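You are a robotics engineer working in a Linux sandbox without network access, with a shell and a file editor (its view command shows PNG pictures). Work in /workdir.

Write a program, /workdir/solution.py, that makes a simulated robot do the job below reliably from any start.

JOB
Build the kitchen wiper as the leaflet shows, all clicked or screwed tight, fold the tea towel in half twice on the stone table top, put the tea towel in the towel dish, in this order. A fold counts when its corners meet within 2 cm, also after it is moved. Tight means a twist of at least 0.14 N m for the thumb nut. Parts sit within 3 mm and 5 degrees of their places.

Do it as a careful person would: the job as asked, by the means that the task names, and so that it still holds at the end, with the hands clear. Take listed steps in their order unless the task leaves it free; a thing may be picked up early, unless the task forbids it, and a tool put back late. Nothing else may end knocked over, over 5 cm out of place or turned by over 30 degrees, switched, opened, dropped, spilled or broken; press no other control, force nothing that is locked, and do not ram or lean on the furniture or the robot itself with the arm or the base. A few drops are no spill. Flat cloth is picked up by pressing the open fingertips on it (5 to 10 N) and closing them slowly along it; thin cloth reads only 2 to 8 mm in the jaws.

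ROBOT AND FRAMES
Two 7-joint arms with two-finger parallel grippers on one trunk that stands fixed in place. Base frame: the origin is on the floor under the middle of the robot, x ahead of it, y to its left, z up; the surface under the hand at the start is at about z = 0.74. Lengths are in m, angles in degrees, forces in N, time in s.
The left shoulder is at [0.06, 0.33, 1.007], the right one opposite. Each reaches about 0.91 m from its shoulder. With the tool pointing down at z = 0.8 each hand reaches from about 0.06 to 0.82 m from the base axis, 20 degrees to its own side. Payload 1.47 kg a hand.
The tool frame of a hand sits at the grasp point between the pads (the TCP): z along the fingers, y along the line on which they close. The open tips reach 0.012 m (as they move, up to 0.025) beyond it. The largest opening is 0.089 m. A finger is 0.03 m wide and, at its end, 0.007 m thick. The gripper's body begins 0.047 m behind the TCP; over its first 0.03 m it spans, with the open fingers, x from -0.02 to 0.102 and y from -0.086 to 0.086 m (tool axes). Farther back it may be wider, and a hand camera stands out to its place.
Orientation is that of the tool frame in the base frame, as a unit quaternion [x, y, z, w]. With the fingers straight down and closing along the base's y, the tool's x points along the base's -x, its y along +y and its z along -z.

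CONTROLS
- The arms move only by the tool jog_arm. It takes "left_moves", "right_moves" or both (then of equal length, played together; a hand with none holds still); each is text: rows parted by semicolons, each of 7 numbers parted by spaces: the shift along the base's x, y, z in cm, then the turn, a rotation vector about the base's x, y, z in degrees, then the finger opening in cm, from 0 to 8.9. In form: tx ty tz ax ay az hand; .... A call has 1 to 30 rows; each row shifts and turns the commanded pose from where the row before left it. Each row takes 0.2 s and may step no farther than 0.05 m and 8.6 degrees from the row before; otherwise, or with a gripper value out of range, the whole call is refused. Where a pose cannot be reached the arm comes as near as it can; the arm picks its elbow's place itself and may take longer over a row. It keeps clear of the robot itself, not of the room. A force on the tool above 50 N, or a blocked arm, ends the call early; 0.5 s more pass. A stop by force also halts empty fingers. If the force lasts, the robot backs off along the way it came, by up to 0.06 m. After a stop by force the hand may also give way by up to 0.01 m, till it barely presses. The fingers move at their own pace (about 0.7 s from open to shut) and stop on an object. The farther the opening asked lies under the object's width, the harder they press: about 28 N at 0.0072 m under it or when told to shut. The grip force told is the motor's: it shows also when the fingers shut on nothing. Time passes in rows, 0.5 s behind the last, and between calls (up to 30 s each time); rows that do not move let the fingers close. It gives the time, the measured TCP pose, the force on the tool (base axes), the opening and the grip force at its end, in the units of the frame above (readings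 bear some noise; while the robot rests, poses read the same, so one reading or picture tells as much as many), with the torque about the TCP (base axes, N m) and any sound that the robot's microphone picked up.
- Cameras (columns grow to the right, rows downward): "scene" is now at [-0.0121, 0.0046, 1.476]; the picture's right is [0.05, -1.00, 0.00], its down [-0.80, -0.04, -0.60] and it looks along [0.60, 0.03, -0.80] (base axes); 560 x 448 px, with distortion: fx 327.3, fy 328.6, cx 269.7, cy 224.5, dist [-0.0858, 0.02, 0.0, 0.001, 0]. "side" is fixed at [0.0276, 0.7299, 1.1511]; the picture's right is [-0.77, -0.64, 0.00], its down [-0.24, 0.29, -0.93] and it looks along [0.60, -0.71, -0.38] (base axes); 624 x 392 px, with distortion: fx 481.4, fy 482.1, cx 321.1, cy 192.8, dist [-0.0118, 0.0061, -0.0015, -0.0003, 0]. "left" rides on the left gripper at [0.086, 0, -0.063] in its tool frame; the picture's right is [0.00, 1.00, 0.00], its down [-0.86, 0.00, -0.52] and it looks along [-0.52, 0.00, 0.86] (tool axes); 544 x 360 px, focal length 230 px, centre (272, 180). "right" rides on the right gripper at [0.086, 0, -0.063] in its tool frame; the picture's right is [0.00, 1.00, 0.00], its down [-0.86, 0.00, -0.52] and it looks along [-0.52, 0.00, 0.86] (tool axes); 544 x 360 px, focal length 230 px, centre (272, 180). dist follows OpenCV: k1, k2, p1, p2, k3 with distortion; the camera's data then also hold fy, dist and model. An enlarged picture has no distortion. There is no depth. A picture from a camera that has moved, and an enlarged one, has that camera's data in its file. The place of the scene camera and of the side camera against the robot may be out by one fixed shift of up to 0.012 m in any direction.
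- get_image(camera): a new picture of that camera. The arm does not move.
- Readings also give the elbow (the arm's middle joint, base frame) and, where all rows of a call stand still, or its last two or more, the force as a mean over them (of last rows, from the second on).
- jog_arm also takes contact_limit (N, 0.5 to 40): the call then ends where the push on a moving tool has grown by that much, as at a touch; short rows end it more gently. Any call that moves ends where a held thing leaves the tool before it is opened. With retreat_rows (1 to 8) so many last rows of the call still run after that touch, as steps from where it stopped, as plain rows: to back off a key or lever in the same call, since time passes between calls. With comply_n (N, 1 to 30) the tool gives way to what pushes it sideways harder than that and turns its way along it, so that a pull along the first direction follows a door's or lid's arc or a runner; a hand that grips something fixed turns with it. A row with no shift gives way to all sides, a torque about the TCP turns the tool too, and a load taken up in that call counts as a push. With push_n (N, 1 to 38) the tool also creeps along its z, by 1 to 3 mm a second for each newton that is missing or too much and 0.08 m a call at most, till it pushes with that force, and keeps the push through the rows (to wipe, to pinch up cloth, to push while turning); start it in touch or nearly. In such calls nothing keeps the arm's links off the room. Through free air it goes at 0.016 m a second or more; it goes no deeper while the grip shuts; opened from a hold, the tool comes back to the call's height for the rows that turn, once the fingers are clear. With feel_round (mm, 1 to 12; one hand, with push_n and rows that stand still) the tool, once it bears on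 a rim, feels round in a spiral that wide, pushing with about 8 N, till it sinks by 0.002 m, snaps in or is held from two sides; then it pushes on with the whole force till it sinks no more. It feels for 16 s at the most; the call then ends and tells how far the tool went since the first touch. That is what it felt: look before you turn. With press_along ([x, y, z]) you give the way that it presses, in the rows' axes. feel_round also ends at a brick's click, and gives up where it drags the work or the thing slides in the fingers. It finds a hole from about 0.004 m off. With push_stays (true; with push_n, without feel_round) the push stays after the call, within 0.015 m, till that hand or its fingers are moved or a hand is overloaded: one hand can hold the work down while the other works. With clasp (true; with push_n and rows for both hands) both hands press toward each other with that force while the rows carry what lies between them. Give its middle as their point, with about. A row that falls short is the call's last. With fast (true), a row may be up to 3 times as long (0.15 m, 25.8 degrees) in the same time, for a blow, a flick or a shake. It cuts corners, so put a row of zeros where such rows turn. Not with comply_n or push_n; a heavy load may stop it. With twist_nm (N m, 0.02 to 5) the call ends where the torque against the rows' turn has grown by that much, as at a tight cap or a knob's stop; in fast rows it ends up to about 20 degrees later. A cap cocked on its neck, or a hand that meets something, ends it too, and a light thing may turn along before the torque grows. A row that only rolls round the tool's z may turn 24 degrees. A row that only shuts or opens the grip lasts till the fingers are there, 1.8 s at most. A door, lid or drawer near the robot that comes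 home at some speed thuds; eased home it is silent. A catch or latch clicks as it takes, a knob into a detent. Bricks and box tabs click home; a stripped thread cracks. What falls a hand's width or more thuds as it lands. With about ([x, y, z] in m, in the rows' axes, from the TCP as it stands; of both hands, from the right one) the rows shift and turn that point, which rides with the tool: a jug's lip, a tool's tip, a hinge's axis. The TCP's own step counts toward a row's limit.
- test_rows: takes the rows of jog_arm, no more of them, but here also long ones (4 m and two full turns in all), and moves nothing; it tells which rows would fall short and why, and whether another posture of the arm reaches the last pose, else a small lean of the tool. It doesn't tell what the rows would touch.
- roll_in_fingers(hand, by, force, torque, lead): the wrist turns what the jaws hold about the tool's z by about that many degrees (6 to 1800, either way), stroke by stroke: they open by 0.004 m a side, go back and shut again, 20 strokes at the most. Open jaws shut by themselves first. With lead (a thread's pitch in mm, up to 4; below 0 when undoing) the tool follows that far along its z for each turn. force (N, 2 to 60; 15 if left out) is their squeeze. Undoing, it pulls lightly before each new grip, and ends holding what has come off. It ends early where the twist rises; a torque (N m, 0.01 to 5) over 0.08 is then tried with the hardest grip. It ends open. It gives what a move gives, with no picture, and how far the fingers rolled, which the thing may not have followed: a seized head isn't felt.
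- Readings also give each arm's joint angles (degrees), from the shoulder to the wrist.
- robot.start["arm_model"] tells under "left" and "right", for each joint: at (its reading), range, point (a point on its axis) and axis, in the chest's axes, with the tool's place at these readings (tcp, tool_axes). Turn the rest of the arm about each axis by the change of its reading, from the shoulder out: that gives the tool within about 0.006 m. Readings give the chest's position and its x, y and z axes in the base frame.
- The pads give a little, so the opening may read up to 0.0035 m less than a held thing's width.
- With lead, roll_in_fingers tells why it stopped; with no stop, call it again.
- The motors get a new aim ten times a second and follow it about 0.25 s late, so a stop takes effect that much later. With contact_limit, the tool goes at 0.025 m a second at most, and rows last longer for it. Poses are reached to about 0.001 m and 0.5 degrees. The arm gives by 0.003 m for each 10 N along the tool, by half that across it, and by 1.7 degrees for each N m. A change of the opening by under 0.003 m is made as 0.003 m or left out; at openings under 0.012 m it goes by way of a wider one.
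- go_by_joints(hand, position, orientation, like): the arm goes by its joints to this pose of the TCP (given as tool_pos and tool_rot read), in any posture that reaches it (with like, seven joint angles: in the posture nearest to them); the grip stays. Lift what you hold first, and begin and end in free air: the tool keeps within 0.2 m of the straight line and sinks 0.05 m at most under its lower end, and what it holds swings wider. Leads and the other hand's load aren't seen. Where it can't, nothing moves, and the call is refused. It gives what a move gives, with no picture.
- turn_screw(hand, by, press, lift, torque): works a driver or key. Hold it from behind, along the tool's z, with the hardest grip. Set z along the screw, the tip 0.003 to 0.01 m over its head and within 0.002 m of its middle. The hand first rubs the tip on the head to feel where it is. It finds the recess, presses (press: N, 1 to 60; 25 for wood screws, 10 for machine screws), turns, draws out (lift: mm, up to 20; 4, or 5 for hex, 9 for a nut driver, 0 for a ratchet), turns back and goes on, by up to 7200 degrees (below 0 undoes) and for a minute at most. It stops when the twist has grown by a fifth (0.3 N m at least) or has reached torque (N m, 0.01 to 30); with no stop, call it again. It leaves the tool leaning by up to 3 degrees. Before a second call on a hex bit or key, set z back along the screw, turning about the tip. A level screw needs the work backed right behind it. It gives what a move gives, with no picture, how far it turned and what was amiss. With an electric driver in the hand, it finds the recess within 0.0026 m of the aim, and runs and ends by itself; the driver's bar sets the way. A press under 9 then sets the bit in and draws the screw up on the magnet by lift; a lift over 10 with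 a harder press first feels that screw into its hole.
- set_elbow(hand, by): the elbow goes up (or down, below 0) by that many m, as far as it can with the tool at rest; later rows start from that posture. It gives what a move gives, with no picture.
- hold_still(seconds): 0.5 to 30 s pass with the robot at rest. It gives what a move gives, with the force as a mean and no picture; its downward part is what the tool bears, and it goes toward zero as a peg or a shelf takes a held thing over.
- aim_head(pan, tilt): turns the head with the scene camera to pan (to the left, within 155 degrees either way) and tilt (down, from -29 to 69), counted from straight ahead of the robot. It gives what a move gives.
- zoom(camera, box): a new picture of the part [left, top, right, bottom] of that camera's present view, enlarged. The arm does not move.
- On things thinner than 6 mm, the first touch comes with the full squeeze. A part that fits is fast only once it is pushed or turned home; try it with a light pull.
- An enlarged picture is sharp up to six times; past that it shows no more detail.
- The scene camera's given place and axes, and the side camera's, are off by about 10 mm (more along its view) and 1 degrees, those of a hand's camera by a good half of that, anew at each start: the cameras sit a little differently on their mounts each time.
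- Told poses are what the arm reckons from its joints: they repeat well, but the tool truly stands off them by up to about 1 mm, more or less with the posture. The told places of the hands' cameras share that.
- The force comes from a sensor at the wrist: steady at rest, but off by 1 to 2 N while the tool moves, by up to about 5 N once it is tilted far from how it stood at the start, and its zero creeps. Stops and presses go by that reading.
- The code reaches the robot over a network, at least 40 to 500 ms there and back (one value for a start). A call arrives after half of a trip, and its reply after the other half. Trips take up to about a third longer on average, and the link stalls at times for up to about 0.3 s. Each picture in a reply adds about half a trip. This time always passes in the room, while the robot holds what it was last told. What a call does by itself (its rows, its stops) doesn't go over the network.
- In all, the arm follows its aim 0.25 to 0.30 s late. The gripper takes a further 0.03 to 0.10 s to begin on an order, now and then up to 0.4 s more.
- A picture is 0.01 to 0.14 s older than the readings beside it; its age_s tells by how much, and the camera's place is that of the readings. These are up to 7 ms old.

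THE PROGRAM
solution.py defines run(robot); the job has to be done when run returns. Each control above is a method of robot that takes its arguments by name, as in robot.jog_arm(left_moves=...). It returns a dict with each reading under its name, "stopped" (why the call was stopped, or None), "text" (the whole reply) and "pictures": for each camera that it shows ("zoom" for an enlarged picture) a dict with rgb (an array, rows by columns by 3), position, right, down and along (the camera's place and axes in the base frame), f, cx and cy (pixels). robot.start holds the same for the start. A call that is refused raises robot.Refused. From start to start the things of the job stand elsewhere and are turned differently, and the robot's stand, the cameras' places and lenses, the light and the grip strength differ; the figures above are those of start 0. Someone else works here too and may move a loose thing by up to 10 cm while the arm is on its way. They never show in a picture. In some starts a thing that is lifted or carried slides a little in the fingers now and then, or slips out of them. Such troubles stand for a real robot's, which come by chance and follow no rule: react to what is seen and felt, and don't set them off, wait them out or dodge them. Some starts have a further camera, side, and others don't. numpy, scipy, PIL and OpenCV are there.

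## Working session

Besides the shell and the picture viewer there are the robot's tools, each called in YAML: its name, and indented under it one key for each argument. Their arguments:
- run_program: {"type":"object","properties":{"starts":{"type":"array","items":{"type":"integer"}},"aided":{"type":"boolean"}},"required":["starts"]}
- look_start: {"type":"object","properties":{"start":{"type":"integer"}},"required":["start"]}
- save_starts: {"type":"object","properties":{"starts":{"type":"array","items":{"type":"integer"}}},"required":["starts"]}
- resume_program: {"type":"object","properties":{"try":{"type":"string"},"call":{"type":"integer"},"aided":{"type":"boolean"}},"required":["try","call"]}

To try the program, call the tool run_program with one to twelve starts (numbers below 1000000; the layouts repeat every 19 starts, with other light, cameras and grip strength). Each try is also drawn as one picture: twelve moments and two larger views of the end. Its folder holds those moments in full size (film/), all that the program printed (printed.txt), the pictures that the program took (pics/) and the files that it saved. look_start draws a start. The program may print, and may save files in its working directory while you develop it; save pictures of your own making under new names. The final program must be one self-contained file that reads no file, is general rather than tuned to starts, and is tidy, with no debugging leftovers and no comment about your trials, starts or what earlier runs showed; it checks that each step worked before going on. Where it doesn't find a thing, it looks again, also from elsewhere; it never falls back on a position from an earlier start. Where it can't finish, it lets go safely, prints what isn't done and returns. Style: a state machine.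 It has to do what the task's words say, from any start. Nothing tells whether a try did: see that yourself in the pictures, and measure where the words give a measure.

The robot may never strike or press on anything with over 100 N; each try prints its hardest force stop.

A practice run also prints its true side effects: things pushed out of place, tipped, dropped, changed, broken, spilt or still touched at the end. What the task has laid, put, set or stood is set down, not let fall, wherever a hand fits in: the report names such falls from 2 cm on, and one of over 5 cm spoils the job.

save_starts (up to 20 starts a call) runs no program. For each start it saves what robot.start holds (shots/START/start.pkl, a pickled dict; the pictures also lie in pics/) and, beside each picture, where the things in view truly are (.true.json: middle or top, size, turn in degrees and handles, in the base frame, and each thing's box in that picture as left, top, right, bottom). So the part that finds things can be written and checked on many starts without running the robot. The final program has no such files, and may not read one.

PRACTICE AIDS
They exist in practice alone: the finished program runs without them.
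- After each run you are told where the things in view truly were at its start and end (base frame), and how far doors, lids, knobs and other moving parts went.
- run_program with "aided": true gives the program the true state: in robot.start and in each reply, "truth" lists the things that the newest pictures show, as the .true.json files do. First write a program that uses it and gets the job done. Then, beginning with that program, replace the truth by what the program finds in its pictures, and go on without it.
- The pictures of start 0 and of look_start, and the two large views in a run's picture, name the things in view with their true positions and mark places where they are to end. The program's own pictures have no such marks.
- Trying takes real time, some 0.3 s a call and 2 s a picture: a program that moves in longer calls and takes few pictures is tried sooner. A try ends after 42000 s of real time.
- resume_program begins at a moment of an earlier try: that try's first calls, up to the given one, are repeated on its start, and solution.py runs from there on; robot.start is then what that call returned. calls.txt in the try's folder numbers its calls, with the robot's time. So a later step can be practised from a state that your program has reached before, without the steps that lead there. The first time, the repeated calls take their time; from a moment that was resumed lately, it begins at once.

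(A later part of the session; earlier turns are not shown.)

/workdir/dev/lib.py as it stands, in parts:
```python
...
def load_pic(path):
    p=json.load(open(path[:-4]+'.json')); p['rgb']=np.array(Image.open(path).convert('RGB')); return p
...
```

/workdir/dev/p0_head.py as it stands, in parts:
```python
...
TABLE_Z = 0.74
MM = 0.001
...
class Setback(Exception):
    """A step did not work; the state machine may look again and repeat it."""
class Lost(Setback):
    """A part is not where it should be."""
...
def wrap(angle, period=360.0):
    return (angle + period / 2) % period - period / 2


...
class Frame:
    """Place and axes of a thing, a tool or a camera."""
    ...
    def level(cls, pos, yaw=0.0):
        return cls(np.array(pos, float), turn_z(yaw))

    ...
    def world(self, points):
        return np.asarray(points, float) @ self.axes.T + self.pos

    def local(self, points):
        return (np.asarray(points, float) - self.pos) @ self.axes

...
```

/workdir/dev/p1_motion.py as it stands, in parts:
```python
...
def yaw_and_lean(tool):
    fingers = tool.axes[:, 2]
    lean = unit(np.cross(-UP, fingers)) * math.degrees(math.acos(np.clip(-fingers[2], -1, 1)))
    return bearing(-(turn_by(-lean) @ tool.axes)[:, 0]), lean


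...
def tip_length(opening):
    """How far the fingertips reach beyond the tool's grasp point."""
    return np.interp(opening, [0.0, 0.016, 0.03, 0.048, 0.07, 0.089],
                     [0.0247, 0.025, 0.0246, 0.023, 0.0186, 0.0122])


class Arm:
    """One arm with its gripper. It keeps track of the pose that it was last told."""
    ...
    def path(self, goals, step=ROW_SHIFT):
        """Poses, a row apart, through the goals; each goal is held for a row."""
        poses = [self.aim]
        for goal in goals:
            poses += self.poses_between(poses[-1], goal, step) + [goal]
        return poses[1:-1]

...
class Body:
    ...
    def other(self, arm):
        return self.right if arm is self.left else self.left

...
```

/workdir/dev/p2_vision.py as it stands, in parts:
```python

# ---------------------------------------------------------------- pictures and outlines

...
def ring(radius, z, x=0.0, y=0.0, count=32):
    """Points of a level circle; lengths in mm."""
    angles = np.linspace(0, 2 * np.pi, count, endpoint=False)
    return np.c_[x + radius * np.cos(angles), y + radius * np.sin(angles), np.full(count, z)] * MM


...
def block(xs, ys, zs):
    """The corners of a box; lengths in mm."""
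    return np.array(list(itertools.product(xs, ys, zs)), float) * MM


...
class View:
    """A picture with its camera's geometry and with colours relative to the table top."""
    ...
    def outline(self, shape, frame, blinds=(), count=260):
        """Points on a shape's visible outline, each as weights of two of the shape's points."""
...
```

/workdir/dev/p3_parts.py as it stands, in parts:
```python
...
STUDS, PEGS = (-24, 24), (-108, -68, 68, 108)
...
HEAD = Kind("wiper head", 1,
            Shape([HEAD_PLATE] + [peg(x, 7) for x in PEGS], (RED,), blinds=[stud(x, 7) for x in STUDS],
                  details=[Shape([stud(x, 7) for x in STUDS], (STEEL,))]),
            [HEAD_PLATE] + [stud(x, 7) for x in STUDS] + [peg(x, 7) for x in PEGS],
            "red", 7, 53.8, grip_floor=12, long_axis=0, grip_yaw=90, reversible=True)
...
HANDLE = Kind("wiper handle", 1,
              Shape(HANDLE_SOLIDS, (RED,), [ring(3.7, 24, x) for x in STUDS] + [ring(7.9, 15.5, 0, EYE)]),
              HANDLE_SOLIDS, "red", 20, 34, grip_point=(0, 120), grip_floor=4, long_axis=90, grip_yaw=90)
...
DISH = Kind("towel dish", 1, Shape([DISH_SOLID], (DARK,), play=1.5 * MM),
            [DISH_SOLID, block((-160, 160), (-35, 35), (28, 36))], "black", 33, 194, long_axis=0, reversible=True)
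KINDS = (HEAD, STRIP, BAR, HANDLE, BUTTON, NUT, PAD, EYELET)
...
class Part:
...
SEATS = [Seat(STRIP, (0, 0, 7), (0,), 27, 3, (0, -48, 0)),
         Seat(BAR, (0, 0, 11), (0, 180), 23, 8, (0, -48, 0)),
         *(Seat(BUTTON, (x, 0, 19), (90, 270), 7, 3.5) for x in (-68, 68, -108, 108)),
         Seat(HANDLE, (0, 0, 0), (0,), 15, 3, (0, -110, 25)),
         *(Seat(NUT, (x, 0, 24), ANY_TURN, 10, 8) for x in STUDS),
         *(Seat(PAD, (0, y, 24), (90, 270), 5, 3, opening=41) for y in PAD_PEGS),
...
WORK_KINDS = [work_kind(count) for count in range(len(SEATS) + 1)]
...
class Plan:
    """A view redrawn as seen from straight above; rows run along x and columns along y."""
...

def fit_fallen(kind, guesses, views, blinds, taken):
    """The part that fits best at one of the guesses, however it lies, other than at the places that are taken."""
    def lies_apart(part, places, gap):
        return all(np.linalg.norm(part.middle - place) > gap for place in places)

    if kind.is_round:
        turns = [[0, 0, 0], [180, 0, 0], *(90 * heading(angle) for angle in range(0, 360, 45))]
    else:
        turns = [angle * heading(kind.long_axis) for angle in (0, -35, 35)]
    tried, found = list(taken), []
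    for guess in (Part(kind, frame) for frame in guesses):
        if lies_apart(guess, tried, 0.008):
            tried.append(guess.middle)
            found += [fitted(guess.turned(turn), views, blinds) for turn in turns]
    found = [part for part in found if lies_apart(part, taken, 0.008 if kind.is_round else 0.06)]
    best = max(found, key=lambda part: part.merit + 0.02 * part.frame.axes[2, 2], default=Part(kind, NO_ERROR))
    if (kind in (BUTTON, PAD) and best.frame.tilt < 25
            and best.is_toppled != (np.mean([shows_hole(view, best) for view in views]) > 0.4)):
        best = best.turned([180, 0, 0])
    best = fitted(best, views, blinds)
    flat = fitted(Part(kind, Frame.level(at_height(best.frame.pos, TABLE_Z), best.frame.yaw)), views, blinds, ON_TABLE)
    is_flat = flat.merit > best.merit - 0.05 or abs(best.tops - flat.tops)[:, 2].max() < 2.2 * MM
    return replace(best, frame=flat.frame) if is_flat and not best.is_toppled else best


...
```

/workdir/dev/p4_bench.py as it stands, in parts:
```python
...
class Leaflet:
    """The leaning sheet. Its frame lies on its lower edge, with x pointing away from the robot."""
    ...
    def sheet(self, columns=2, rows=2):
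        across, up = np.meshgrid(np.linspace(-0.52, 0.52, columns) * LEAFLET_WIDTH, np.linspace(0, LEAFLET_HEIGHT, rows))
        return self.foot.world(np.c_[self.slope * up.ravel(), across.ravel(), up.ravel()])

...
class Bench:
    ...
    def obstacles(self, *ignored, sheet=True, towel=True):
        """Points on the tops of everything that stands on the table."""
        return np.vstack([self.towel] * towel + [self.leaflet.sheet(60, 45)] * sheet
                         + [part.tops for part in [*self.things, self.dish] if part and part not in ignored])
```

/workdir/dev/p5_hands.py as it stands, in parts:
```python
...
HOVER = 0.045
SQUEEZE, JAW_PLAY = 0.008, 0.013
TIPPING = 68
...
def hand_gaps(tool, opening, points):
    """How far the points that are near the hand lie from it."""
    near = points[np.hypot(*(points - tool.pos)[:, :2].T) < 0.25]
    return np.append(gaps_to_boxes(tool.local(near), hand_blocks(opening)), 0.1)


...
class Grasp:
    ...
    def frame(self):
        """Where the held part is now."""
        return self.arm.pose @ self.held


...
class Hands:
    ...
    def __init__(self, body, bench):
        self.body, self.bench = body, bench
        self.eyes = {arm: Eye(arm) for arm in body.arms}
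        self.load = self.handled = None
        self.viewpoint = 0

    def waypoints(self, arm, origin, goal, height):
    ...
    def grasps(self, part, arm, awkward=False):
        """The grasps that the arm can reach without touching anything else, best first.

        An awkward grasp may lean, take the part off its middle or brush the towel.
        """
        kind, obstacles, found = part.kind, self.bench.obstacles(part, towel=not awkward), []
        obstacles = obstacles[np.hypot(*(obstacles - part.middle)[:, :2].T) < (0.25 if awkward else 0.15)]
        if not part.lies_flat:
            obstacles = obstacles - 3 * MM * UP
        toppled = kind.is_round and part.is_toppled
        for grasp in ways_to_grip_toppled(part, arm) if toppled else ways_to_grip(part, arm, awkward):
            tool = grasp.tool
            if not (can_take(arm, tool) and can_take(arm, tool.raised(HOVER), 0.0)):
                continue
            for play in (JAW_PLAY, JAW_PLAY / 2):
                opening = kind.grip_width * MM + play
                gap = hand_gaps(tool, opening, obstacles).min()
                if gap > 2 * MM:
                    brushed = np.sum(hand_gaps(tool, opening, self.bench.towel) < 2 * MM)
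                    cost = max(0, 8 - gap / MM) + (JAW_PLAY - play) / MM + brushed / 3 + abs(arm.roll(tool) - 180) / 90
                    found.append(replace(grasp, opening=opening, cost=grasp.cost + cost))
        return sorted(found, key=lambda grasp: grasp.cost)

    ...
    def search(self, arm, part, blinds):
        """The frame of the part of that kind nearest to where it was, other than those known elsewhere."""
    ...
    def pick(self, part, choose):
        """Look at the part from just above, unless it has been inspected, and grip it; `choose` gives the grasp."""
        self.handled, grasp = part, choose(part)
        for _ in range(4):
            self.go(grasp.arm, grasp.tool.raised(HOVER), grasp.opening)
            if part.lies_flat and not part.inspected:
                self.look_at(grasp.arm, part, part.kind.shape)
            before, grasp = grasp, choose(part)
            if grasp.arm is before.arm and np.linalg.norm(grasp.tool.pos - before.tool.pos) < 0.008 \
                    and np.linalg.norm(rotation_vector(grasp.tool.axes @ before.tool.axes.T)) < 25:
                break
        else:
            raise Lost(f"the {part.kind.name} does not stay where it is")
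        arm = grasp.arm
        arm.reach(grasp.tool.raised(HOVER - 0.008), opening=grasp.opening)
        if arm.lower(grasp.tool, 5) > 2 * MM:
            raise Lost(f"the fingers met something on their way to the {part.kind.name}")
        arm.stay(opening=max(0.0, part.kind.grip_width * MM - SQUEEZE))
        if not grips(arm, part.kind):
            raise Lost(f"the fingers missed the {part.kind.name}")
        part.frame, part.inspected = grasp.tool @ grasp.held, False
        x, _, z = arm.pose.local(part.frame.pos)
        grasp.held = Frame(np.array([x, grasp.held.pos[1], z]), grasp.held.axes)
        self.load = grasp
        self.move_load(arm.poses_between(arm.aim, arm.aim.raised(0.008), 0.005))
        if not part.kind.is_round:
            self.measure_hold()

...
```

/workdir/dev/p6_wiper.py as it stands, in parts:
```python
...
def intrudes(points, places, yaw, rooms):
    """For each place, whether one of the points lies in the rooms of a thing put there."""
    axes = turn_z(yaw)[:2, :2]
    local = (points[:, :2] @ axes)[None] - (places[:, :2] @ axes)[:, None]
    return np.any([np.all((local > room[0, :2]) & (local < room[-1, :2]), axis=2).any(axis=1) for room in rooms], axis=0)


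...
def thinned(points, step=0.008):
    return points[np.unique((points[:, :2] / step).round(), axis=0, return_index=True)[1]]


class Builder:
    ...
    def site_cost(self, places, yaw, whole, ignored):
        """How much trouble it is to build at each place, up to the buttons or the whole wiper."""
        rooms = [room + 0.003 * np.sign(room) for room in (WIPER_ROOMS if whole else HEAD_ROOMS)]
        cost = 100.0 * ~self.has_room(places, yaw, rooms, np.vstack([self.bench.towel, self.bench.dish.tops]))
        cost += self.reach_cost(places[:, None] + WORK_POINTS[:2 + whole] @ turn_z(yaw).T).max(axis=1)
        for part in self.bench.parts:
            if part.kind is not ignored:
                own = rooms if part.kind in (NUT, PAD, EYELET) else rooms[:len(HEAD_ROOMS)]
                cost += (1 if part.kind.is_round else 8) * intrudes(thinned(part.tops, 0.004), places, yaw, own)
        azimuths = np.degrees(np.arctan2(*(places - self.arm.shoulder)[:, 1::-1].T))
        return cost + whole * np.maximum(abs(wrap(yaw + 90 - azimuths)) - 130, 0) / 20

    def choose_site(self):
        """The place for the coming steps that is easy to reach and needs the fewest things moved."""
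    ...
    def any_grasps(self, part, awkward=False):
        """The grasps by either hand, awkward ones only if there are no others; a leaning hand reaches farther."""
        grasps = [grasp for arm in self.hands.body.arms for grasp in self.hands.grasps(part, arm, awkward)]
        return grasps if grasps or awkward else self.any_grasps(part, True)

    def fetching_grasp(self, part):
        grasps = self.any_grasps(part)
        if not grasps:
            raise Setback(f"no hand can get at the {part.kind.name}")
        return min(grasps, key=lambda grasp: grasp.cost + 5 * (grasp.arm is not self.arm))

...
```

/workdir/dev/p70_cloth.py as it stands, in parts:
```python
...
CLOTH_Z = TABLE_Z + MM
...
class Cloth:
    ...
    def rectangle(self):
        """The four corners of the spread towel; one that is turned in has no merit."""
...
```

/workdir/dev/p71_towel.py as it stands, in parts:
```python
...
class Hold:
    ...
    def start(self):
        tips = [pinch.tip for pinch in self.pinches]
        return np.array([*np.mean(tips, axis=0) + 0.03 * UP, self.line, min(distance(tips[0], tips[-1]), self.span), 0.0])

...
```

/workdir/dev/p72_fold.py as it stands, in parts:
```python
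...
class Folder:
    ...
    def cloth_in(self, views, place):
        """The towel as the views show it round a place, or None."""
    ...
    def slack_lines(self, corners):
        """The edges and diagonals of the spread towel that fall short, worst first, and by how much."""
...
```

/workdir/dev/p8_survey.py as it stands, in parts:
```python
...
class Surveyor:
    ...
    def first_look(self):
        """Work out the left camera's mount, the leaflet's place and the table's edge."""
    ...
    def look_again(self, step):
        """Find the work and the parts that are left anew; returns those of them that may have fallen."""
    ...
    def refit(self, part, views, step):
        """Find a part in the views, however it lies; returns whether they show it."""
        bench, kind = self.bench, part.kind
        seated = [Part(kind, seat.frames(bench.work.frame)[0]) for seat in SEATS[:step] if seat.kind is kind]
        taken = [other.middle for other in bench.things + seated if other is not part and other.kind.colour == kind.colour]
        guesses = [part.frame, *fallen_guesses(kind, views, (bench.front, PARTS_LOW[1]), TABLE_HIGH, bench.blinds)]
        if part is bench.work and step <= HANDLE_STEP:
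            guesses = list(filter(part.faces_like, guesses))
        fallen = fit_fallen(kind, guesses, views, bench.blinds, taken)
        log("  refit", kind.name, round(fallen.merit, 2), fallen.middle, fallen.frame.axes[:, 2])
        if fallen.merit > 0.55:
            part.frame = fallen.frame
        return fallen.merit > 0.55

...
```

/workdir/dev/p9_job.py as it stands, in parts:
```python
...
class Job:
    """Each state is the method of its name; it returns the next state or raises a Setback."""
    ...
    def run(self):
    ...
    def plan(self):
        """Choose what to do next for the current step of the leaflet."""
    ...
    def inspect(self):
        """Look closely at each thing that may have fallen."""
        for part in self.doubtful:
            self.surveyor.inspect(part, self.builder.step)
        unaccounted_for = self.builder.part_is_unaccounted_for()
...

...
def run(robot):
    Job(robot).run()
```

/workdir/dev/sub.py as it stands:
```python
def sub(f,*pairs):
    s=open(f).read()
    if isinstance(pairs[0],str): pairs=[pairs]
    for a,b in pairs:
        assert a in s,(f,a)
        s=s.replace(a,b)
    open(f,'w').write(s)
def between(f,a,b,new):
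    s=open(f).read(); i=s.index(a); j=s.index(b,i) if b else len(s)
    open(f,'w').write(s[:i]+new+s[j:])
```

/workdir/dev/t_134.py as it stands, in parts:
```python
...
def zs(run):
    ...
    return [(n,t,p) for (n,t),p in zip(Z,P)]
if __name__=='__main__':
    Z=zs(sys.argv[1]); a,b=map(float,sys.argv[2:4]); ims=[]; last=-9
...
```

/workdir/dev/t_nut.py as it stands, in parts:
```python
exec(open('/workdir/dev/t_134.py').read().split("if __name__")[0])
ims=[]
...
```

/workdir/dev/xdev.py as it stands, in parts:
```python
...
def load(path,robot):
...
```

```bash
cd /workdir/dev; cat > t_re.py <<'EOF'
# offline replay of a tidy run's pictures
exec(open('/workdir/dev/t_134.py').read().split("if __name__")[0])
import time
def rebuild(run):
    s=int(run.split('start')[1]); st=pickle.load(open(f'/workdir/shots/{s%19}/start.pkl','rb'))
    for side in ('left','right'): st['pictures'][side]=load_pic(f'/workdir/runs/{run}/pics/000_{side}.png')
    class R: start=st
    job=Job(R); Z=zs(run); job.cursor=0
    def take(arm,k):
        got=[z for z in Z if z[0]>job.cursor][:k]; job.cursor=got[-1][0]; e=job.hands.eyes[arm]
        return [View(load_pic(p),e.error,0.0888,e.stone) for n,t,p in got]
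    job.take=take
    job.hands.tour=lambda arm,L: take(arm,3*len(L)); job.surveyor.close_views=lambda arm,p,m: take(arm,4)
    Arm.take_posture=lambda *a:0
    ck=f'/workdir/runs/{run}/re.pkl'
    B=job.bench
    if os.path.exists(ck):
        d=pickle.load(open(ck,'rb')); F=lambda t:Frame(*t)
        for a,e in zip(job.body.arms,d['err']): job.hands.eyes[a].error=F(e)
        B.parts=[Part(KINDS[k],F(f)) for k,f in d['parts']]; B.work=Part(HEAD,F(d['work'])); B.dish=Part(DISH,F(d['dish']))
        B.leaflet=Leaflet(F(d['foot']),d['slope']); B.front,B.left_end,B.towel=d['rest']
    else:
        job.surveyor.first_look(); T=lambda f:(f.pos,f.axes)
        pickle.dump(dict(err=[T(job.hands.eyes[a].error) for a in job.body.arms],parts=[(KINDS.index(p.kind),T(p.frame)) for p in B.parts],work=T(B.work.frame),dish=T(B.dish.frame),foot=T(B.leaflet.foot),slope=B.leaflet.slope,rest=(B.front,B.left_end,B.towel)),open(ck,'wb'))
    job.surveyed=True
    return job
def at_step(job,step,x,y,yaw):
    B=job.bench; job.builder.step=step; B.work=Part(WORK_KINDS[step],Frame.level([x,y,TABLE_Z],yaw))
    need=collections.Counter(s.kind for s in SEATS[step:]); B.parts=[p for p in B.parts if need[p.kind]]
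def show(job):
    for p in job.bench.things:
        if not p.kind.is_round: print('   ',p.kind.name,p.frame.world([0,0.09375*(p.kind is HANDLE),0.0]),round(p.frame.yaw,1),'tilt',round(p.frame.tilt,1),p.frame.axes[:,2],p.lies_flat)
EOF
cat > t_156.py <<'EOF'
exec(open('/workdir/dev/t_re.py').read())
job=rebuild('080_start156')
Z=zs('080_start156')
starts=[n for (n,t,p),(n0,t0,p0) in zip(Z[1:],Z) if n>240 and n-n0>=5]
for cur in [210]+[n-1 for n in starts][:int(sys.argv[1])]:
    at_step(job,6,0.573,0.293,30); job.cursor=cur; t=time.time()
    d=job.surveyor.look_again(6); print(cur,[p.kind.name for p in d],round(time.time()-t)); show(job)
    H=[p for p in job.bench.parts if p.kind is HANDLE]
    if H: print('    grasps',[(g.arm.side,round(g.cost,1)) for g in job.builder.any_grasps(H[0])][:5])
EOF
timeout 550 python3 t_156.py 0
```

```text
survey [5.7445 0.7198 1.7114] [-0.3799 -0.2807  0.2736]
close [3.6026 2.8368 3.061 ] [-0.1481 -0.0445  0.2496]
right [-2.9926  2.8116 10.4643] [ 0.2531 -0.0798 -0.0438]
dish [(array([ 0.6971, -0.4565,  0.74  ]), 163, 0.81), (array([ 0.6971, -0.4565,  0.74  ]), 163, 0.8)]
  refit wiper handle 0.0 [0.   0.12 0.75] [0. 0. 1.]
210 [] 22
    wiper [0.5723 0.2933 0.74  ] 29.9 tilt 0.0 [0. 0. 1.] True
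```

```bash
cd /workdir/dev; cat > t_161.py <<'EOF'
exec(open('/workdir/dev/t_re.py').read())
job=rebuild('080_start161'); show(job)
job.builder.choose_site()
at_step(job,6,0.468,0.264,-76); job.cursor=273
d=job.surveyor.look_again(6); show(job)
H=[p for p in job.bench.parts if p.kind is HANDLE][0]
job.surveyor.inspect(H,6); show(job)
job.builder.site=None
print(job.plan(),job.part.kind.name)
for g in job.builder.any_grasps(H):
    ob=job.bench.obstacles(H); near=ob[np.hypot(*(ob-g.tool.pos)[:,:2].T)<0.25]; gp=hand_gaps(g.tool,g.opening,ob)
    print(g.arm.side,round(g.cost,1),g.opening,g.tool.pos,round(yaw_and_lean(g.tool)[0]),gp.min()*1000,g.tool.local(near[np.argmin(gp)])*1000,job.bench.work.frame.local(near[np.argmin(gp)])*1000, 'studs',g.tool.local(job.bench.work.frame.world(block(STUDS,(0,),(34,))))*1000, tip_length(g.opening))
EOF
timeout 550 python3 t_161.py
```

```text
survey [ 0.6135 -1.8605 -4.408 ] [-0.5596 -0.3026  0.3995]
close [ 0.2964 -1.2989 -3.0646] [-0.509  -0.2697  0.3876]
right [  2.0532  -3.1121 -10.7224] [ 0.0112 -0.367  -0.5039]
dish [(array([ 0.6313, -0.6036,  0.74  ]), 16, 0.81), (array([ 0.6302, -0.6039,  0.74  ]), 16, 0.77)]
    rubber strip [ 0.4647 -0.0003  0.74  ] -90.1 tilt 0.0 [0. 0. 1.] True
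    clamp bar [ 0.7634 -0.1167  0.74  ] -158.0 tilt 0.0 [0. 0. 1.] True
    wiper handle [0.5193 0.2883 0.74  ] 19.0 tilt 0.0 [0. 0. 1.] True
    wiper head [ 0.5255 -0.0508  0.74  ] 87.1 tilt 0.0 [0. 0. 1.] True
site 1.37 [0.463 0.265 0.74 ] -75 from [ 0.5255 -0.0508  0.74  ] 87
    wiper handle [0.5191 0.2885 0.74  ] 19.0 tilt 0.0 [0. 0. 1.] True
    wiper [0.4659 0.2637 0.74  ] -75.4 tilt 0.0 [0. 0. 1.] True
  refit wiper handle 0.88 [0.5109 0.3135 0.75  ] [0. 0. 1.]
    wiper handle [0.5195 0.2887 0.74  ] 19.0 tilt 0.0 [0. 0. 1.] True
    wiper [0.4659 0.2637 0.74  ] -75.4 tilt 0.0 [0. 0. 1.] True
site 0.0 [0.4659 0.2637 0.74  ] -75 from [0.4659 0.2637 0.74  ] -75
State.TAKE_PART wiper handle
left 4.7 0.047 [0.5109 0.3135 0.7682] 109 4.045534194125344 [-14.9604  35.0455  17.2444] [-49.0926  20.      11.    ] studs [[ 8.5231 56.9125 -5.7556]
 [56.3815 60.5967 -5.7556]] 0.023088888888888888
left 5.2 0.047 [0.5109 0.3135 0.7682] -71 4.045534194125344 [ 14.9604 -35.0455  17.2444] [-49.0926  20.      11.    ] studs [[ -8.5231 -56.9125  -5.7556]
 [-56.3815 -60.5967  -5.7556]] 0.023088888888888888
left 8.0 0.0405 [0.5109 0.3135 0.7682] 109 7.295534194125343 [-14.9604  35.0455  17.2444] [-49.0926  20.      11.    ] studs [[ 8.5231 56.9125 -5.7556]
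 [56.3815 60.5967 -5.7556]] 0.023666666666666666
left 8.4 0.0405 [0.5109 0.3135 0.7682] -71 7.295534194125343 [ 14.9604 -35.0455  17.2444] [-49.0926  20.      11.    ] studs [[ -8.5231 -56.9125  -5.7556]
 [-56.3815 -60.5967  -5.7556]] 0.023666666666666666
```

```bash
cd /workdir/dev; cat > e.py <<'EOF'
from sub import *
sub('p3_parts.py','''def fit_fallen(kind, guesses, views, blinds, taken):
    """The part that fits best at one of the guesses, however it lies, other than at the places that are taken."""
    def lies_apart(part, places, gap):
        return all(np.linalg.norm(part.middle - place) > gap for place in places)
''','''def fit_fallen(kind, guesses, views, blinds, lookalikes):
    """The part that fits best at one of the guesses, however it lies, other than the known things that look like it."""
    def lies_apart(part, others, gap):
        return all(np.linalg.norm(part.middle - other.middle) > gap
                   or (not kind.is_round and abs(wrap(part.frame.yaw - other.frame.yaw, 180)) > 15) for other in others)
''')
sub('p3_parts.py','tried, found = list(taken), []','tried, found = list(lookalikes), []')
sub('p3_parts.py','tried.append(guess.middle)','tried.append(guess)')
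sub('p3_parts.py','lies_apart(part, taken, 0.008','lies_apart(part, lookalikes, 0.008')
sub('p8_survey.py','''        taken = [other.middle for other in bench.things + seated if other is not part and other.kind.colour == kind.colour]
''','''        lookalikes = [other for other in bench.things + seated
                      if other is not part and (other.kind.colour, other.kind.long_axis) == (kind.colour, kind.long_axis)]
''')
sub('p8_survey.py','bench.blinds, taken)','bench.blinds, lookalikes)')
sub('p5_hands.py','SQUEEZE, JAW_PLAY = 0.008, 0.013','SQUEEZE, JAW_PLAY, CLEARANCE = 0.008, 0.013, 0.002')
sub('p5_hands.py','''        self.viewpoint = 0
''','''        self.viewpoint, self.clearance = 0, CLEARANCE
''')
sub('p5_hands.py','''        An awkward grasp may lean, take the part off its middle or brush the towel.
''','''        An awkward grasp may lean, take the part off its middle or brush the towel.
        Each time that the fingers meet something, more clearance is asked for.
''')
sub('p5_hands.py','''            for play in (JAW_PLAY, JAW_PLAY / 2):
''','''            for play, spare in ((JAW_PLAY, 3 * MM), (JAW_PLAY / 2, 0.0)):
''')
sub('p5_hands.py','''                if gap > 2 * MM:
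''','''                if gap > self.clearance + spare:
''')
sub('p5_hands.py','''            raise Lost(f"the fingers met something on their way to the {part.kind.name}")
''','''            self.clearance += 3 * MM
            raise Lost(f"the fingers met something on their way to the {part.kind.name}")
        self.clearance = CLEARANCE
''')
sub('p6_wiper.py','''        if not grasps:
            raise Setback(f"no hand''','''        if not grasps:
            self.hands.clearance = CLEARANCE
            raise Setback(f"no hand''')
sub('p6_wiper.py','''intrudes(thinned(part.tops, 0.004), places, yaw, own)
''','''intrudes(thinned(part.tops, 0.004), places, yaw, own)
                if not part.kind.is_round:
                    cost += 0.4 * intrudes(part.middle + ring(part.kind.grip_width / 2 + 16, 0), places, yaw, own)
''')
EOF
python3 e.py; grep -n "CLEARANCE" p*.py | head; grep -n "def ring" -A6 p*.py; timeout 550 python3 t_156.py 3
```

```text
p5_hands.py:7:SQUEEZE, JAW_PLAY, CLEARANCE = 0.008, 0.013, 0.002
p5_hands.py:111:        self.viewpoint, self.clearance = 0, CLEARANCE
p5_hands.py:222:        self.clearance = CLEARANCE
p6_wiper.py:108:            self.hands.clearance = CLEARANCE
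p2_vision.py:15:def ring(radius, z, x=0.0, y=0.0, count=32):
p2_vision.py-16-    """Points of a level circle; lengths in mm."""
p2_vision.py-17-    angles = np.linspace(0, 2 * np.pi, count, endpoint=False)
p2_vision.py-18-    return np.c_[x + radius * np.cos(angles), y + radius * np.sin(angles), np.full(count, z)] * MM
p2_vision.py-19-
p2_vision.py-20-
p2_vision.py-21-def turned(profile, x=0.0, y=0.0, count=32):
  refit wiper handle 0.9 [0.5705 0.3235 0.7682] [0.012  0.0064 0.9999]
210 ['wiper handle'] 26
    wiper handle [0.5741 0.2975 0.7583] 8.1 tilt 0.8 [0.012  0.0064 0.9999] False
    wiper [0.5723 0.2933 0.74  ] 29.9 tilt 0.0 [0. 0. 1.] True
    grasps [('left', np.float64(12.0)), ('left', np.float64(12.2))]
  refit wiper handle 0.91 [0.5705 0.3233 0.7682] [0.0057 0.0056 1.    ]
249 ['wiper handle'] 27
    wiper handle [0.5742 0.2973 0.7583] 8.1 tilt 0.5 [0.0057 0.0056 1.    ] False
    wiper [0.5723 0.2934 0.74  ] 29.8 tilt 0.0 [0. 0. 1.] True
    grasps [('left', np.float64(12.2)), ('left', np.float64(12.4))]
  refit wiper handle 0.87 [0.5707 0.323  0.7689] [ 0.0015 -0.0006  1.    ]
323 ['wiper handle'] 29
    wiper handle [0.5743 0.297  0.7589] 7.9 tilt 0.1 [ 0.0015 -0.0006  1.    ] False
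    wiper [0.572  0.2935 0.74  ] 29.8 tilt 0.0 [0. 0. 1.] True
    grasps [('left', np.float64(12.8)), ('left', np.float64(13.0))]
  refit wiper handle 0.91 [0.5705 0.3234 0.7682] [0.0003 0.0066 1.    ]
398 ['wiper handle'] 27
    wiper handle [0.5742 0.2973 0.7583] 8.1 tilt 0.4 [0.0003 0.0066 1.    ] False
    wiper [0.5721 0.293  0.74  ] 29.9 tilt 0.0 [0. 0. 1.] True
    grasps [('left', np.float64(11.9)), ('left', np.float64(12.1))]
```

```bash
cd /workdir/dev; cat >> t_161.py <<'EOF'
for c in (0.005,0.008,0.011):
    job.hands.clearance=c; print(c,job.plan(),job.part.kind.name,[(g.arm.side,round(g.cost,1),g.opening) for g in job.builder.any_grasps(job.part)][:3])
EOF
timeout 550 python3 t_161.py | cut -c1-150 | grep -v "^ \["; python3 t_134.py 080_start160 1150 1420
```

```text
    rubber strip [ 0.4647 -0.0003  0.74  ] -90.1 tilt 0.0 [0. 0. 1.] True
    clamp bar [ 0.7634 -0.1167  0.74  ] -158.0 tilt 0.0 [0. 0. 1.] True
    wiper handle [0.5193 0.2883 0.74  ] 19.0 tilt 0.0 [0. 0. 1.] True
    wiper head [ 0.5255 -0.0508  0.74  ] 87.1 tilt 0.0 [0. 0. 1.] True
site 1.41 [0.433 0.34  0.74 ] -90 from [ 0.5255 -0.0508  0.74  ] 87
    wiper handle [0.5191 0.2885 0.74  ] 19.0 tilt 0.0 [0. 0. 1.] True
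    wiper [0.4659 0.2637 0.74  ] -75.4 tilt 0.0 [0. 0. 1.] True
  refit wiper handle 0.88 [0.5109 0.3135 0.75  ] [0. 0. 1.]
    wiper handle [0.5195 0.2887 0.74  ] 19.0 tilt 0.0 [0. 0. 1.] True
    wiper [0.4659 0.2637 0.74  ] -75.4 tilt 0.0 [0. 0. 1.] True
site 0.0 [0.4659 0.2637 0.74  ] -75 from [0.4659 0.2637 0.74  ] -75
State.TAKE_PART wiper handle
left 8.0 0.0405 [0.5109 0.3135 0.7682] 109 7.295534194125343 [-14.9604  35.0455  17.2444] [-49.0926  20.      11.    ] studs [[ 8.5231 56.9125 -5.7556
left 8.4 0.0405 [0.5109 0.3135 0.7682] -71 7.295534194125343 [ 14.9604 -35.0455  17.2444] [-49.0926  20.      11.    ] studs [[ -8.5231 -56.9125  -5.7
0.005 State.TAKE_PART wiper handle [('left', np.float64(8.0), 0.0405), ('left', np.float64(8.4), 0.0405)]
0.008 State.SHIFT_PART wiper [('left', np.float64(0.3), 0.0668), ('left', np.float64(6.8), 0.0603)]
0.011 State.SHIFT_PART wiper [('left', np.float64(0.3), 0.0668), ('left', np.float64(6.8), 0.0603)]
20
```

View /workdir/pics/m.png

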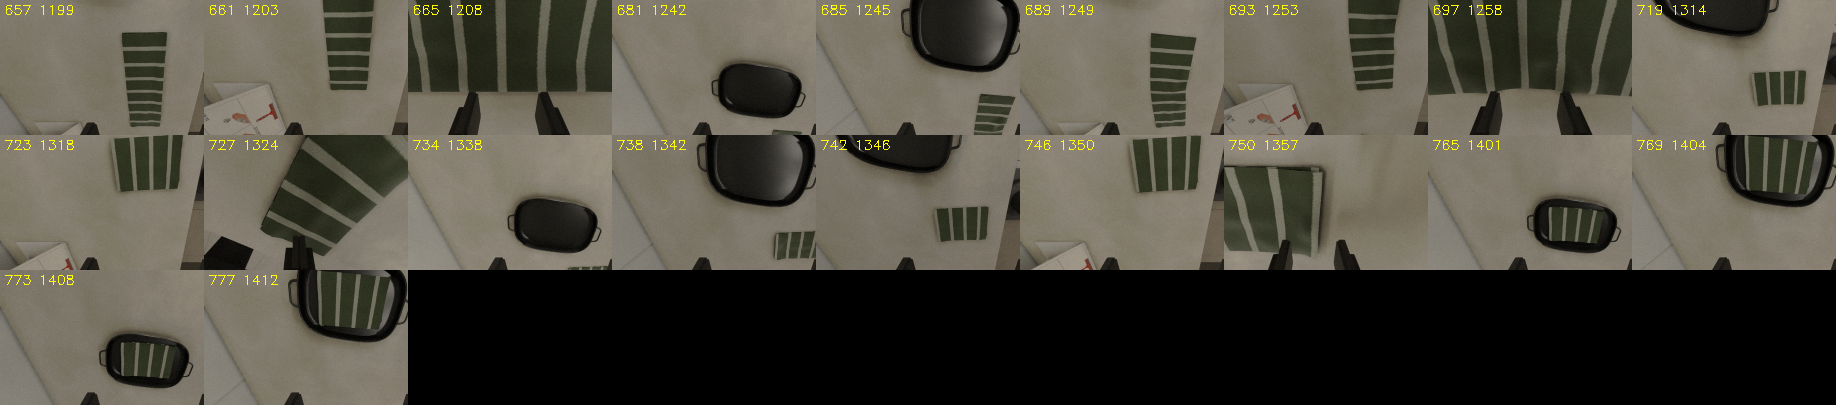

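```bash
cd /workdir/dev; cat > t_160.py <<'EOF'
exec(open('/workdir/dev/t_re.py').read())
run=sys.argv[1]; job=rebuild(run); F=job.folder; Z=zs(run)
def looks():
    N=[n for n,t,p in Z]
    return [N[i] for i in range(len(N)-5) if N[i+2]==N[i]+2 and N[i+5]==N[i+3]+2 and N[i+3]-N[i+2]<=3]
if len(sys.argv)==2: print(looks()); sys.exit()
ims=[]
for n in map(int,sys.argv[2:]):
    job.cursor=n-1; V=job.take(job.body.right,6); c=F.cloth_in(V,np.array([0.55,V[0].camera.pos[1]+0.2,0.74]))
    print(n,round(c.lies_open,3),c.middle,c.dog_ears)
    if c.lies_open>0.9: F.fingers.cloth=c; F.slack_lines(c.rectangle())
    box=cv2.boxPoints(cv2.minAreaRect((c.outline[:,:2]*1000).astype(np.float32)))/1000
    for p in box:
        pl=functools.reduce(Plan.take_in,[Plan(v,p-0.04,p+0.04,CLOTH_Z,0.00036) for v in V])
        im=np.ascontiguousarray(np.clip(pl.raw[::-1,::-1]**0.7*200,0,255).astype(np.uint8)); cv2.putText(im,'%d %.2f %.2f'%(n,*p),(4,14),0,0.45,(255,255,0),1); ims.append(im)
sheet(ims,8)
EOF
timeout 550 python3 t_160.py 080_start160 | tail -1
```

```text
[4, 8, 12, 29, 33, 466, 470, 474, 490, 550, 567, 590, 614, 657, 681, 685, 689, 719, 734, 738, 742, 765, 769, 773]
```

```bash
cd /workdir/dev; timeout 550 python3 t_160.py 080_start160 590 614 657 689 719 742 773 | cut -c1-200
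```

```text
590 0.982 [ 0.5621 -0.031   0.741 ] []
  slack [-0.9, 8.7, 0.3, 3.6, 2.5, 7.1] [0.88, 0.92, 0.93, 0.95]
614 0.987 [ 0.5608 -0.0303  0.741 ] []
  slack [0.5, 3.6, -0.3, 4.3, 0.0, 6.5] [0.88, 0.91, 0.9, 0.94]
657 0.502 [0.5233 0.0003 0.741 ] []
689 0.489 [0.5159 0.0002 0.741 ] []
719 0.244 [ 0.4754 -0.1015  0.741 ] []
742 0.245 [ 0.4763 -0.102   0.741 ] []
773 0.249 [ 0.6266 -0.3735  0.741 ] []
```

View /workdir/pics/m.png

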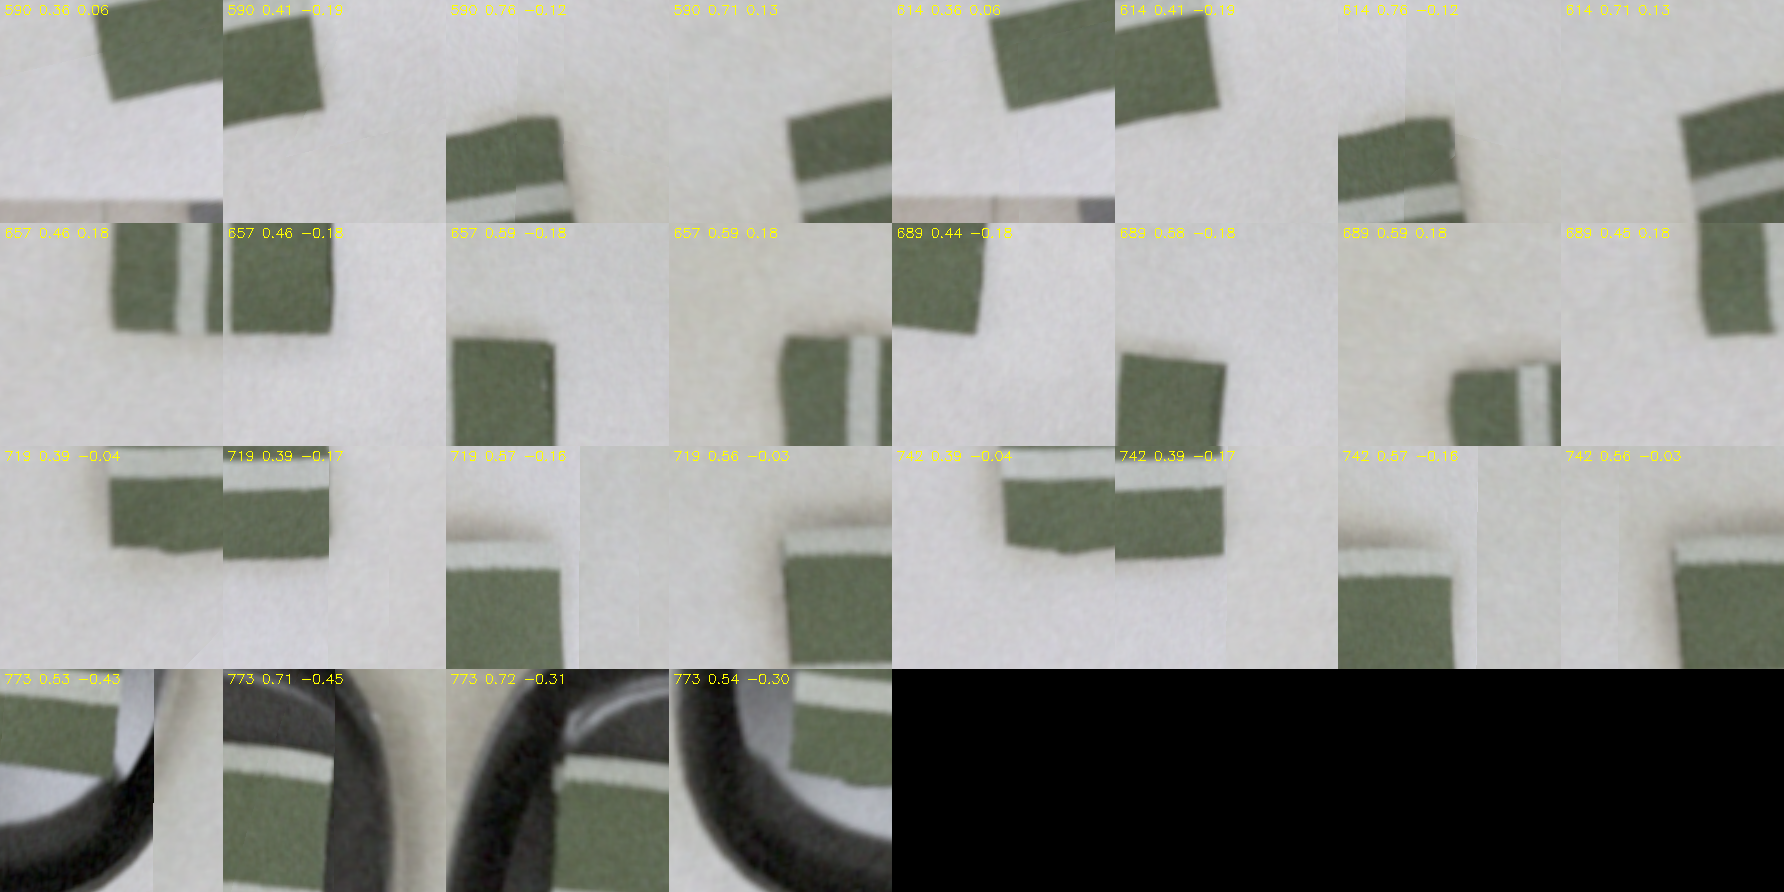

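```bash
cd /workdir/dev; cat > t_curl.py <<'EOF'
import glob,re,sys,os,numpy as np
for pat in sys.argv[1:]:
  for d in sorted(glob.glob(f'/workdir/runs/{pat}_start*')):
    pl=sorted(glob.glob(d+'/s*_plan.npz'),key=lambda p:int(re.search(r's(\d+)_plan',p).group(1))); k=0; o=[]
    for l in open(d+'/log.txt'):
        if l.startswith('RESULT seen'):
            if k>=len(pl): break
            T=np.load(pl[k])['true']; k+=1; op=float(re.search(r'open (\d\.\d\d)',l).group(1))
            s=' %d<%s>'%(op*100,','.join('%d'%round((z-.741)*1000) for z in T[:,2]))
            o.append(s if abs(T[:,2]-.741).max()>0.0025 else ' %d'%(op*100))
        elif l.startswith('  lay'): o.append('L')
        elif l.startswith('  tow'): o.append('t')
        elif l.startswith('  tug'): o.append('g')
        elif l.startswith('  tautened'): o.append('m')
        elif l.startswith('  brushed'): o.append('B')
        elif l.startswith('  flattened'): o.append('f')
        elif l.startswith('STATE fold_l'): o.append('F')
        elif l.startswith('STATE fold_c'): o.append('C')
        elif l.startswith('STATE stow'): o.append('S')
        elif l.startswith('LAY landed'): o.append('[%s]'%l.split()[3])
        elif l.startswith('STATE lift'): break
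    if o: print(os.path.basename(d).replace('start',''),''.join(o)[-230:])
EOF
python3 t_curl.py 075 079; cat p71_towel.py | sed -n 1,60p | head -5
```

```text
075_162  33<0,3,0,0>g 39gt 50<0,3,0,0>L 91<0,3,0,2>m 93<0,3,0,2>m 95<0,3,0,2>m 98FL 50<3,4,0,0>C 49<3,4,0,0>C[13] 24<0,0,3,1>
075_163  37<0,3,0,0>g 43<0,8,0,0>L 97L 99m 99FL 50<3,2,0,3>C[9] 25<7,5,2,0>
075_164 8,0,0>g 39<0,27,0,2>L 90L 81<1,0,0,3>L 91<0,0,14,0>m 89<0,0,13,0>m 91<0,0,13,0>m 91<0,0,13,0>t 91<0,1,14,-6>Bt 97<0,0,13,0>t 97<0,0,14,0>L 99<0,0,6,0>m 99<0,0,6,0>m 100<0,0,6,0>FL 50<0,1,13,6>C[18] 24<1,0,16,10>S[16] 24<6,4,19,14>
075_165  39<0,0,0,26>t 52L 98<0,3,0,0>m 98m 99t 99t 99t 99m 99FL 50<2,4,1,0>C[8] 24<1,1,4,3>
075_166  40g 46L 46t 61t 57t 63L 99m 99FL 50C[10] 26<5,4,2,0>S[11] 26<9,9,6,4>
075_167  39g 44L 96<0,4,0,0>m 96<0,3,0,0>m 97<0,3,0,0>FL 50C[10] 26<4,3,2,0>S[9] 26<9,8,6,4>
075_168  39g 46L 94<0,1,17,0>L 99m 99FL 50C[9] 25<4,3,1,0>S[9] 26<9,9,5,4>
075_169  36<0,14,0,0>g 40<0,16,0,9>gt 51<0,27,0,0>t 50<0,23,0,0>L 95<0,0,9,0>t 96<0,-4,11,0>L 99<0,0,4,1>m 99<0,0,4,1>FL 50C[10] 25<4,2,1,0>
075_170  40<0,0,1,28>t 50L 55<0,19,0,1>t 55<2,17,0,1>g 67<2,15,0,1>L 88<5,6,0,1>m 87<6,4,0,0>L 88<4,0,0,2>m 87<5,0,0,2>m 90<5,0,0,2>L 98m 99m 100FL 50C[10] 25<2,1,6,3>S[17] 25<6,5,10,6>
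075_171  35g 36<0,0,0,7>L 87<0,0,0,3>t 97<0,0,0,4>m 98<0,0,0,4>m 98<0,0,0,4>FL 50<2,1,0,5>C[9] 25<5,4,2,0>S[10] 26<7,9,5,4>
075_172  40t 61<0,25,0,0>t 94<0,5,0,0>m 96<0,4,0,0>m 96<0,4,0,0>m 100FL 50C[9] 26<4,4,1,0>
075_173  39g 45L 86<0,5,11,0>m 96<0,5,12,0>m 98<0,5,7,0>FL 50<2,0,0,14>C[11] 26<3,3,0,0>S[11] 26<8,9,6,4>
079_111  39g 45L 81<0,3,0,0>L 90m 90L 86m 89<0,0,3,0>m 89<0,0,3,0>t 88<0,0,4,0>t 90<0,-2,3,0>L 100m 100FL 50C[7] 26<3,3,1,0>f 26<3,3,1,0>S[8] 25<8,7,5,4>
079_131  36<0,14,0,0>g 40<0,16,0,10>gt 50<0,19,0,0>L 88m 88t 84<0,-42,0,1>L 96m 98m 98FL 50<3,1,1,3>C[9] 25<5,3,1,0>f 25<5,3,1,0>S[11] 26<10,9,5,4>
079_145  36<0,28,0,0>g 39<0,28,0,2>L 95t 94<-36,0,0,0>L 96m 96L 96m 99m 99FL 49<3,4,6,5>C[14] 24<0,0,9,7>f 24<0,0,8,7>S[15] 25<5,4,12,12>
079_163  37<0,3,0,0>g 43<0,8,0,0>L 99FL 50C[12] 26<3,2,1,0>f 26<3,2,1,0>S[17] 26<4,8,6,4>
079_164  36<0,28,0,0>g 39<0,26,0,2>L 86t 91<-32,0,0,0>L 92m 91L 85m 85L 87m 88m 93m 99FL 50<0,1,4,2>C[12] 24<1,0,7,6>f 24<1,0,6,6>S[13] 24<5,4,10,11>
079_169  36<0,14,0,0>g 41<0,16,0,11>gt 50<0,28,0,0>L 89t 90m 91m 92t 92<0,-16,0,1>L 99m 99FL 50<2,0,0,4>C[9] 25<6,5,1,0>f 25<6,5,1,0>S[10] 26<10,9,4,4>
079_183  36<0,28,0,0>g 39<0,26,0,2>L 94m 92B 92t 95t 92B 92L 88m 89m 90t 91<0,1,-7,1>L 92m 92L 91<0,0,16,0>B 94B 94t 94m 94m 93m 93t 93t 93<0,0,-4,1>L 86<0,0,0,3>
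079_193  36g 41L 95<0,0,0,3>m 94<0,0,0,3>m 93<0,0,0,3>t 94<0,0,0,3>L 99m 99FL 50C 49L 53g 60<0,0,0,3>g 61L 91<0,0,3,6>m 99<0,0,1,5>FL 50<5,3,3,4>C[15] 26<8,8,1,0>f 26<8,7,1,0>S[10] 25<12,12,5,4>
079_195  41<0,3,0,0>t 51<0,3,0,0>L 84m 99m 99FL 50<2,2,5,6>C[10] 25<9,7,1,0>f 25<8,7,0,0>S[9] 26<11,10,5,4>
079_197  40g 46t 50L 98m 99FL 50<0,3,1,0>C[9] 24<1,0,3,3>f 24<1,0,3,3>S 24<1,0,3,3>S[5] 24<6,4,7,6>
079_199  39g 44t 49L 95t 95<0,-21,0,2>t 97m 98m 98FL 49C[9] 25<5,4,1,0>f 25<5,4,1,0>S[9] 26<10,8,5,4>
079_202  36<0,28,0,0>g 39<0,28,0,2>L 99FL 49<2,1,0,3>C[10] 26<6,4,2,0>f 26<6,4,2,0>S[9] 25<10,8,6,4>


# ---------------------------------------------------------------- handling cloth

NO_LEAN = np.zeros(3)
```

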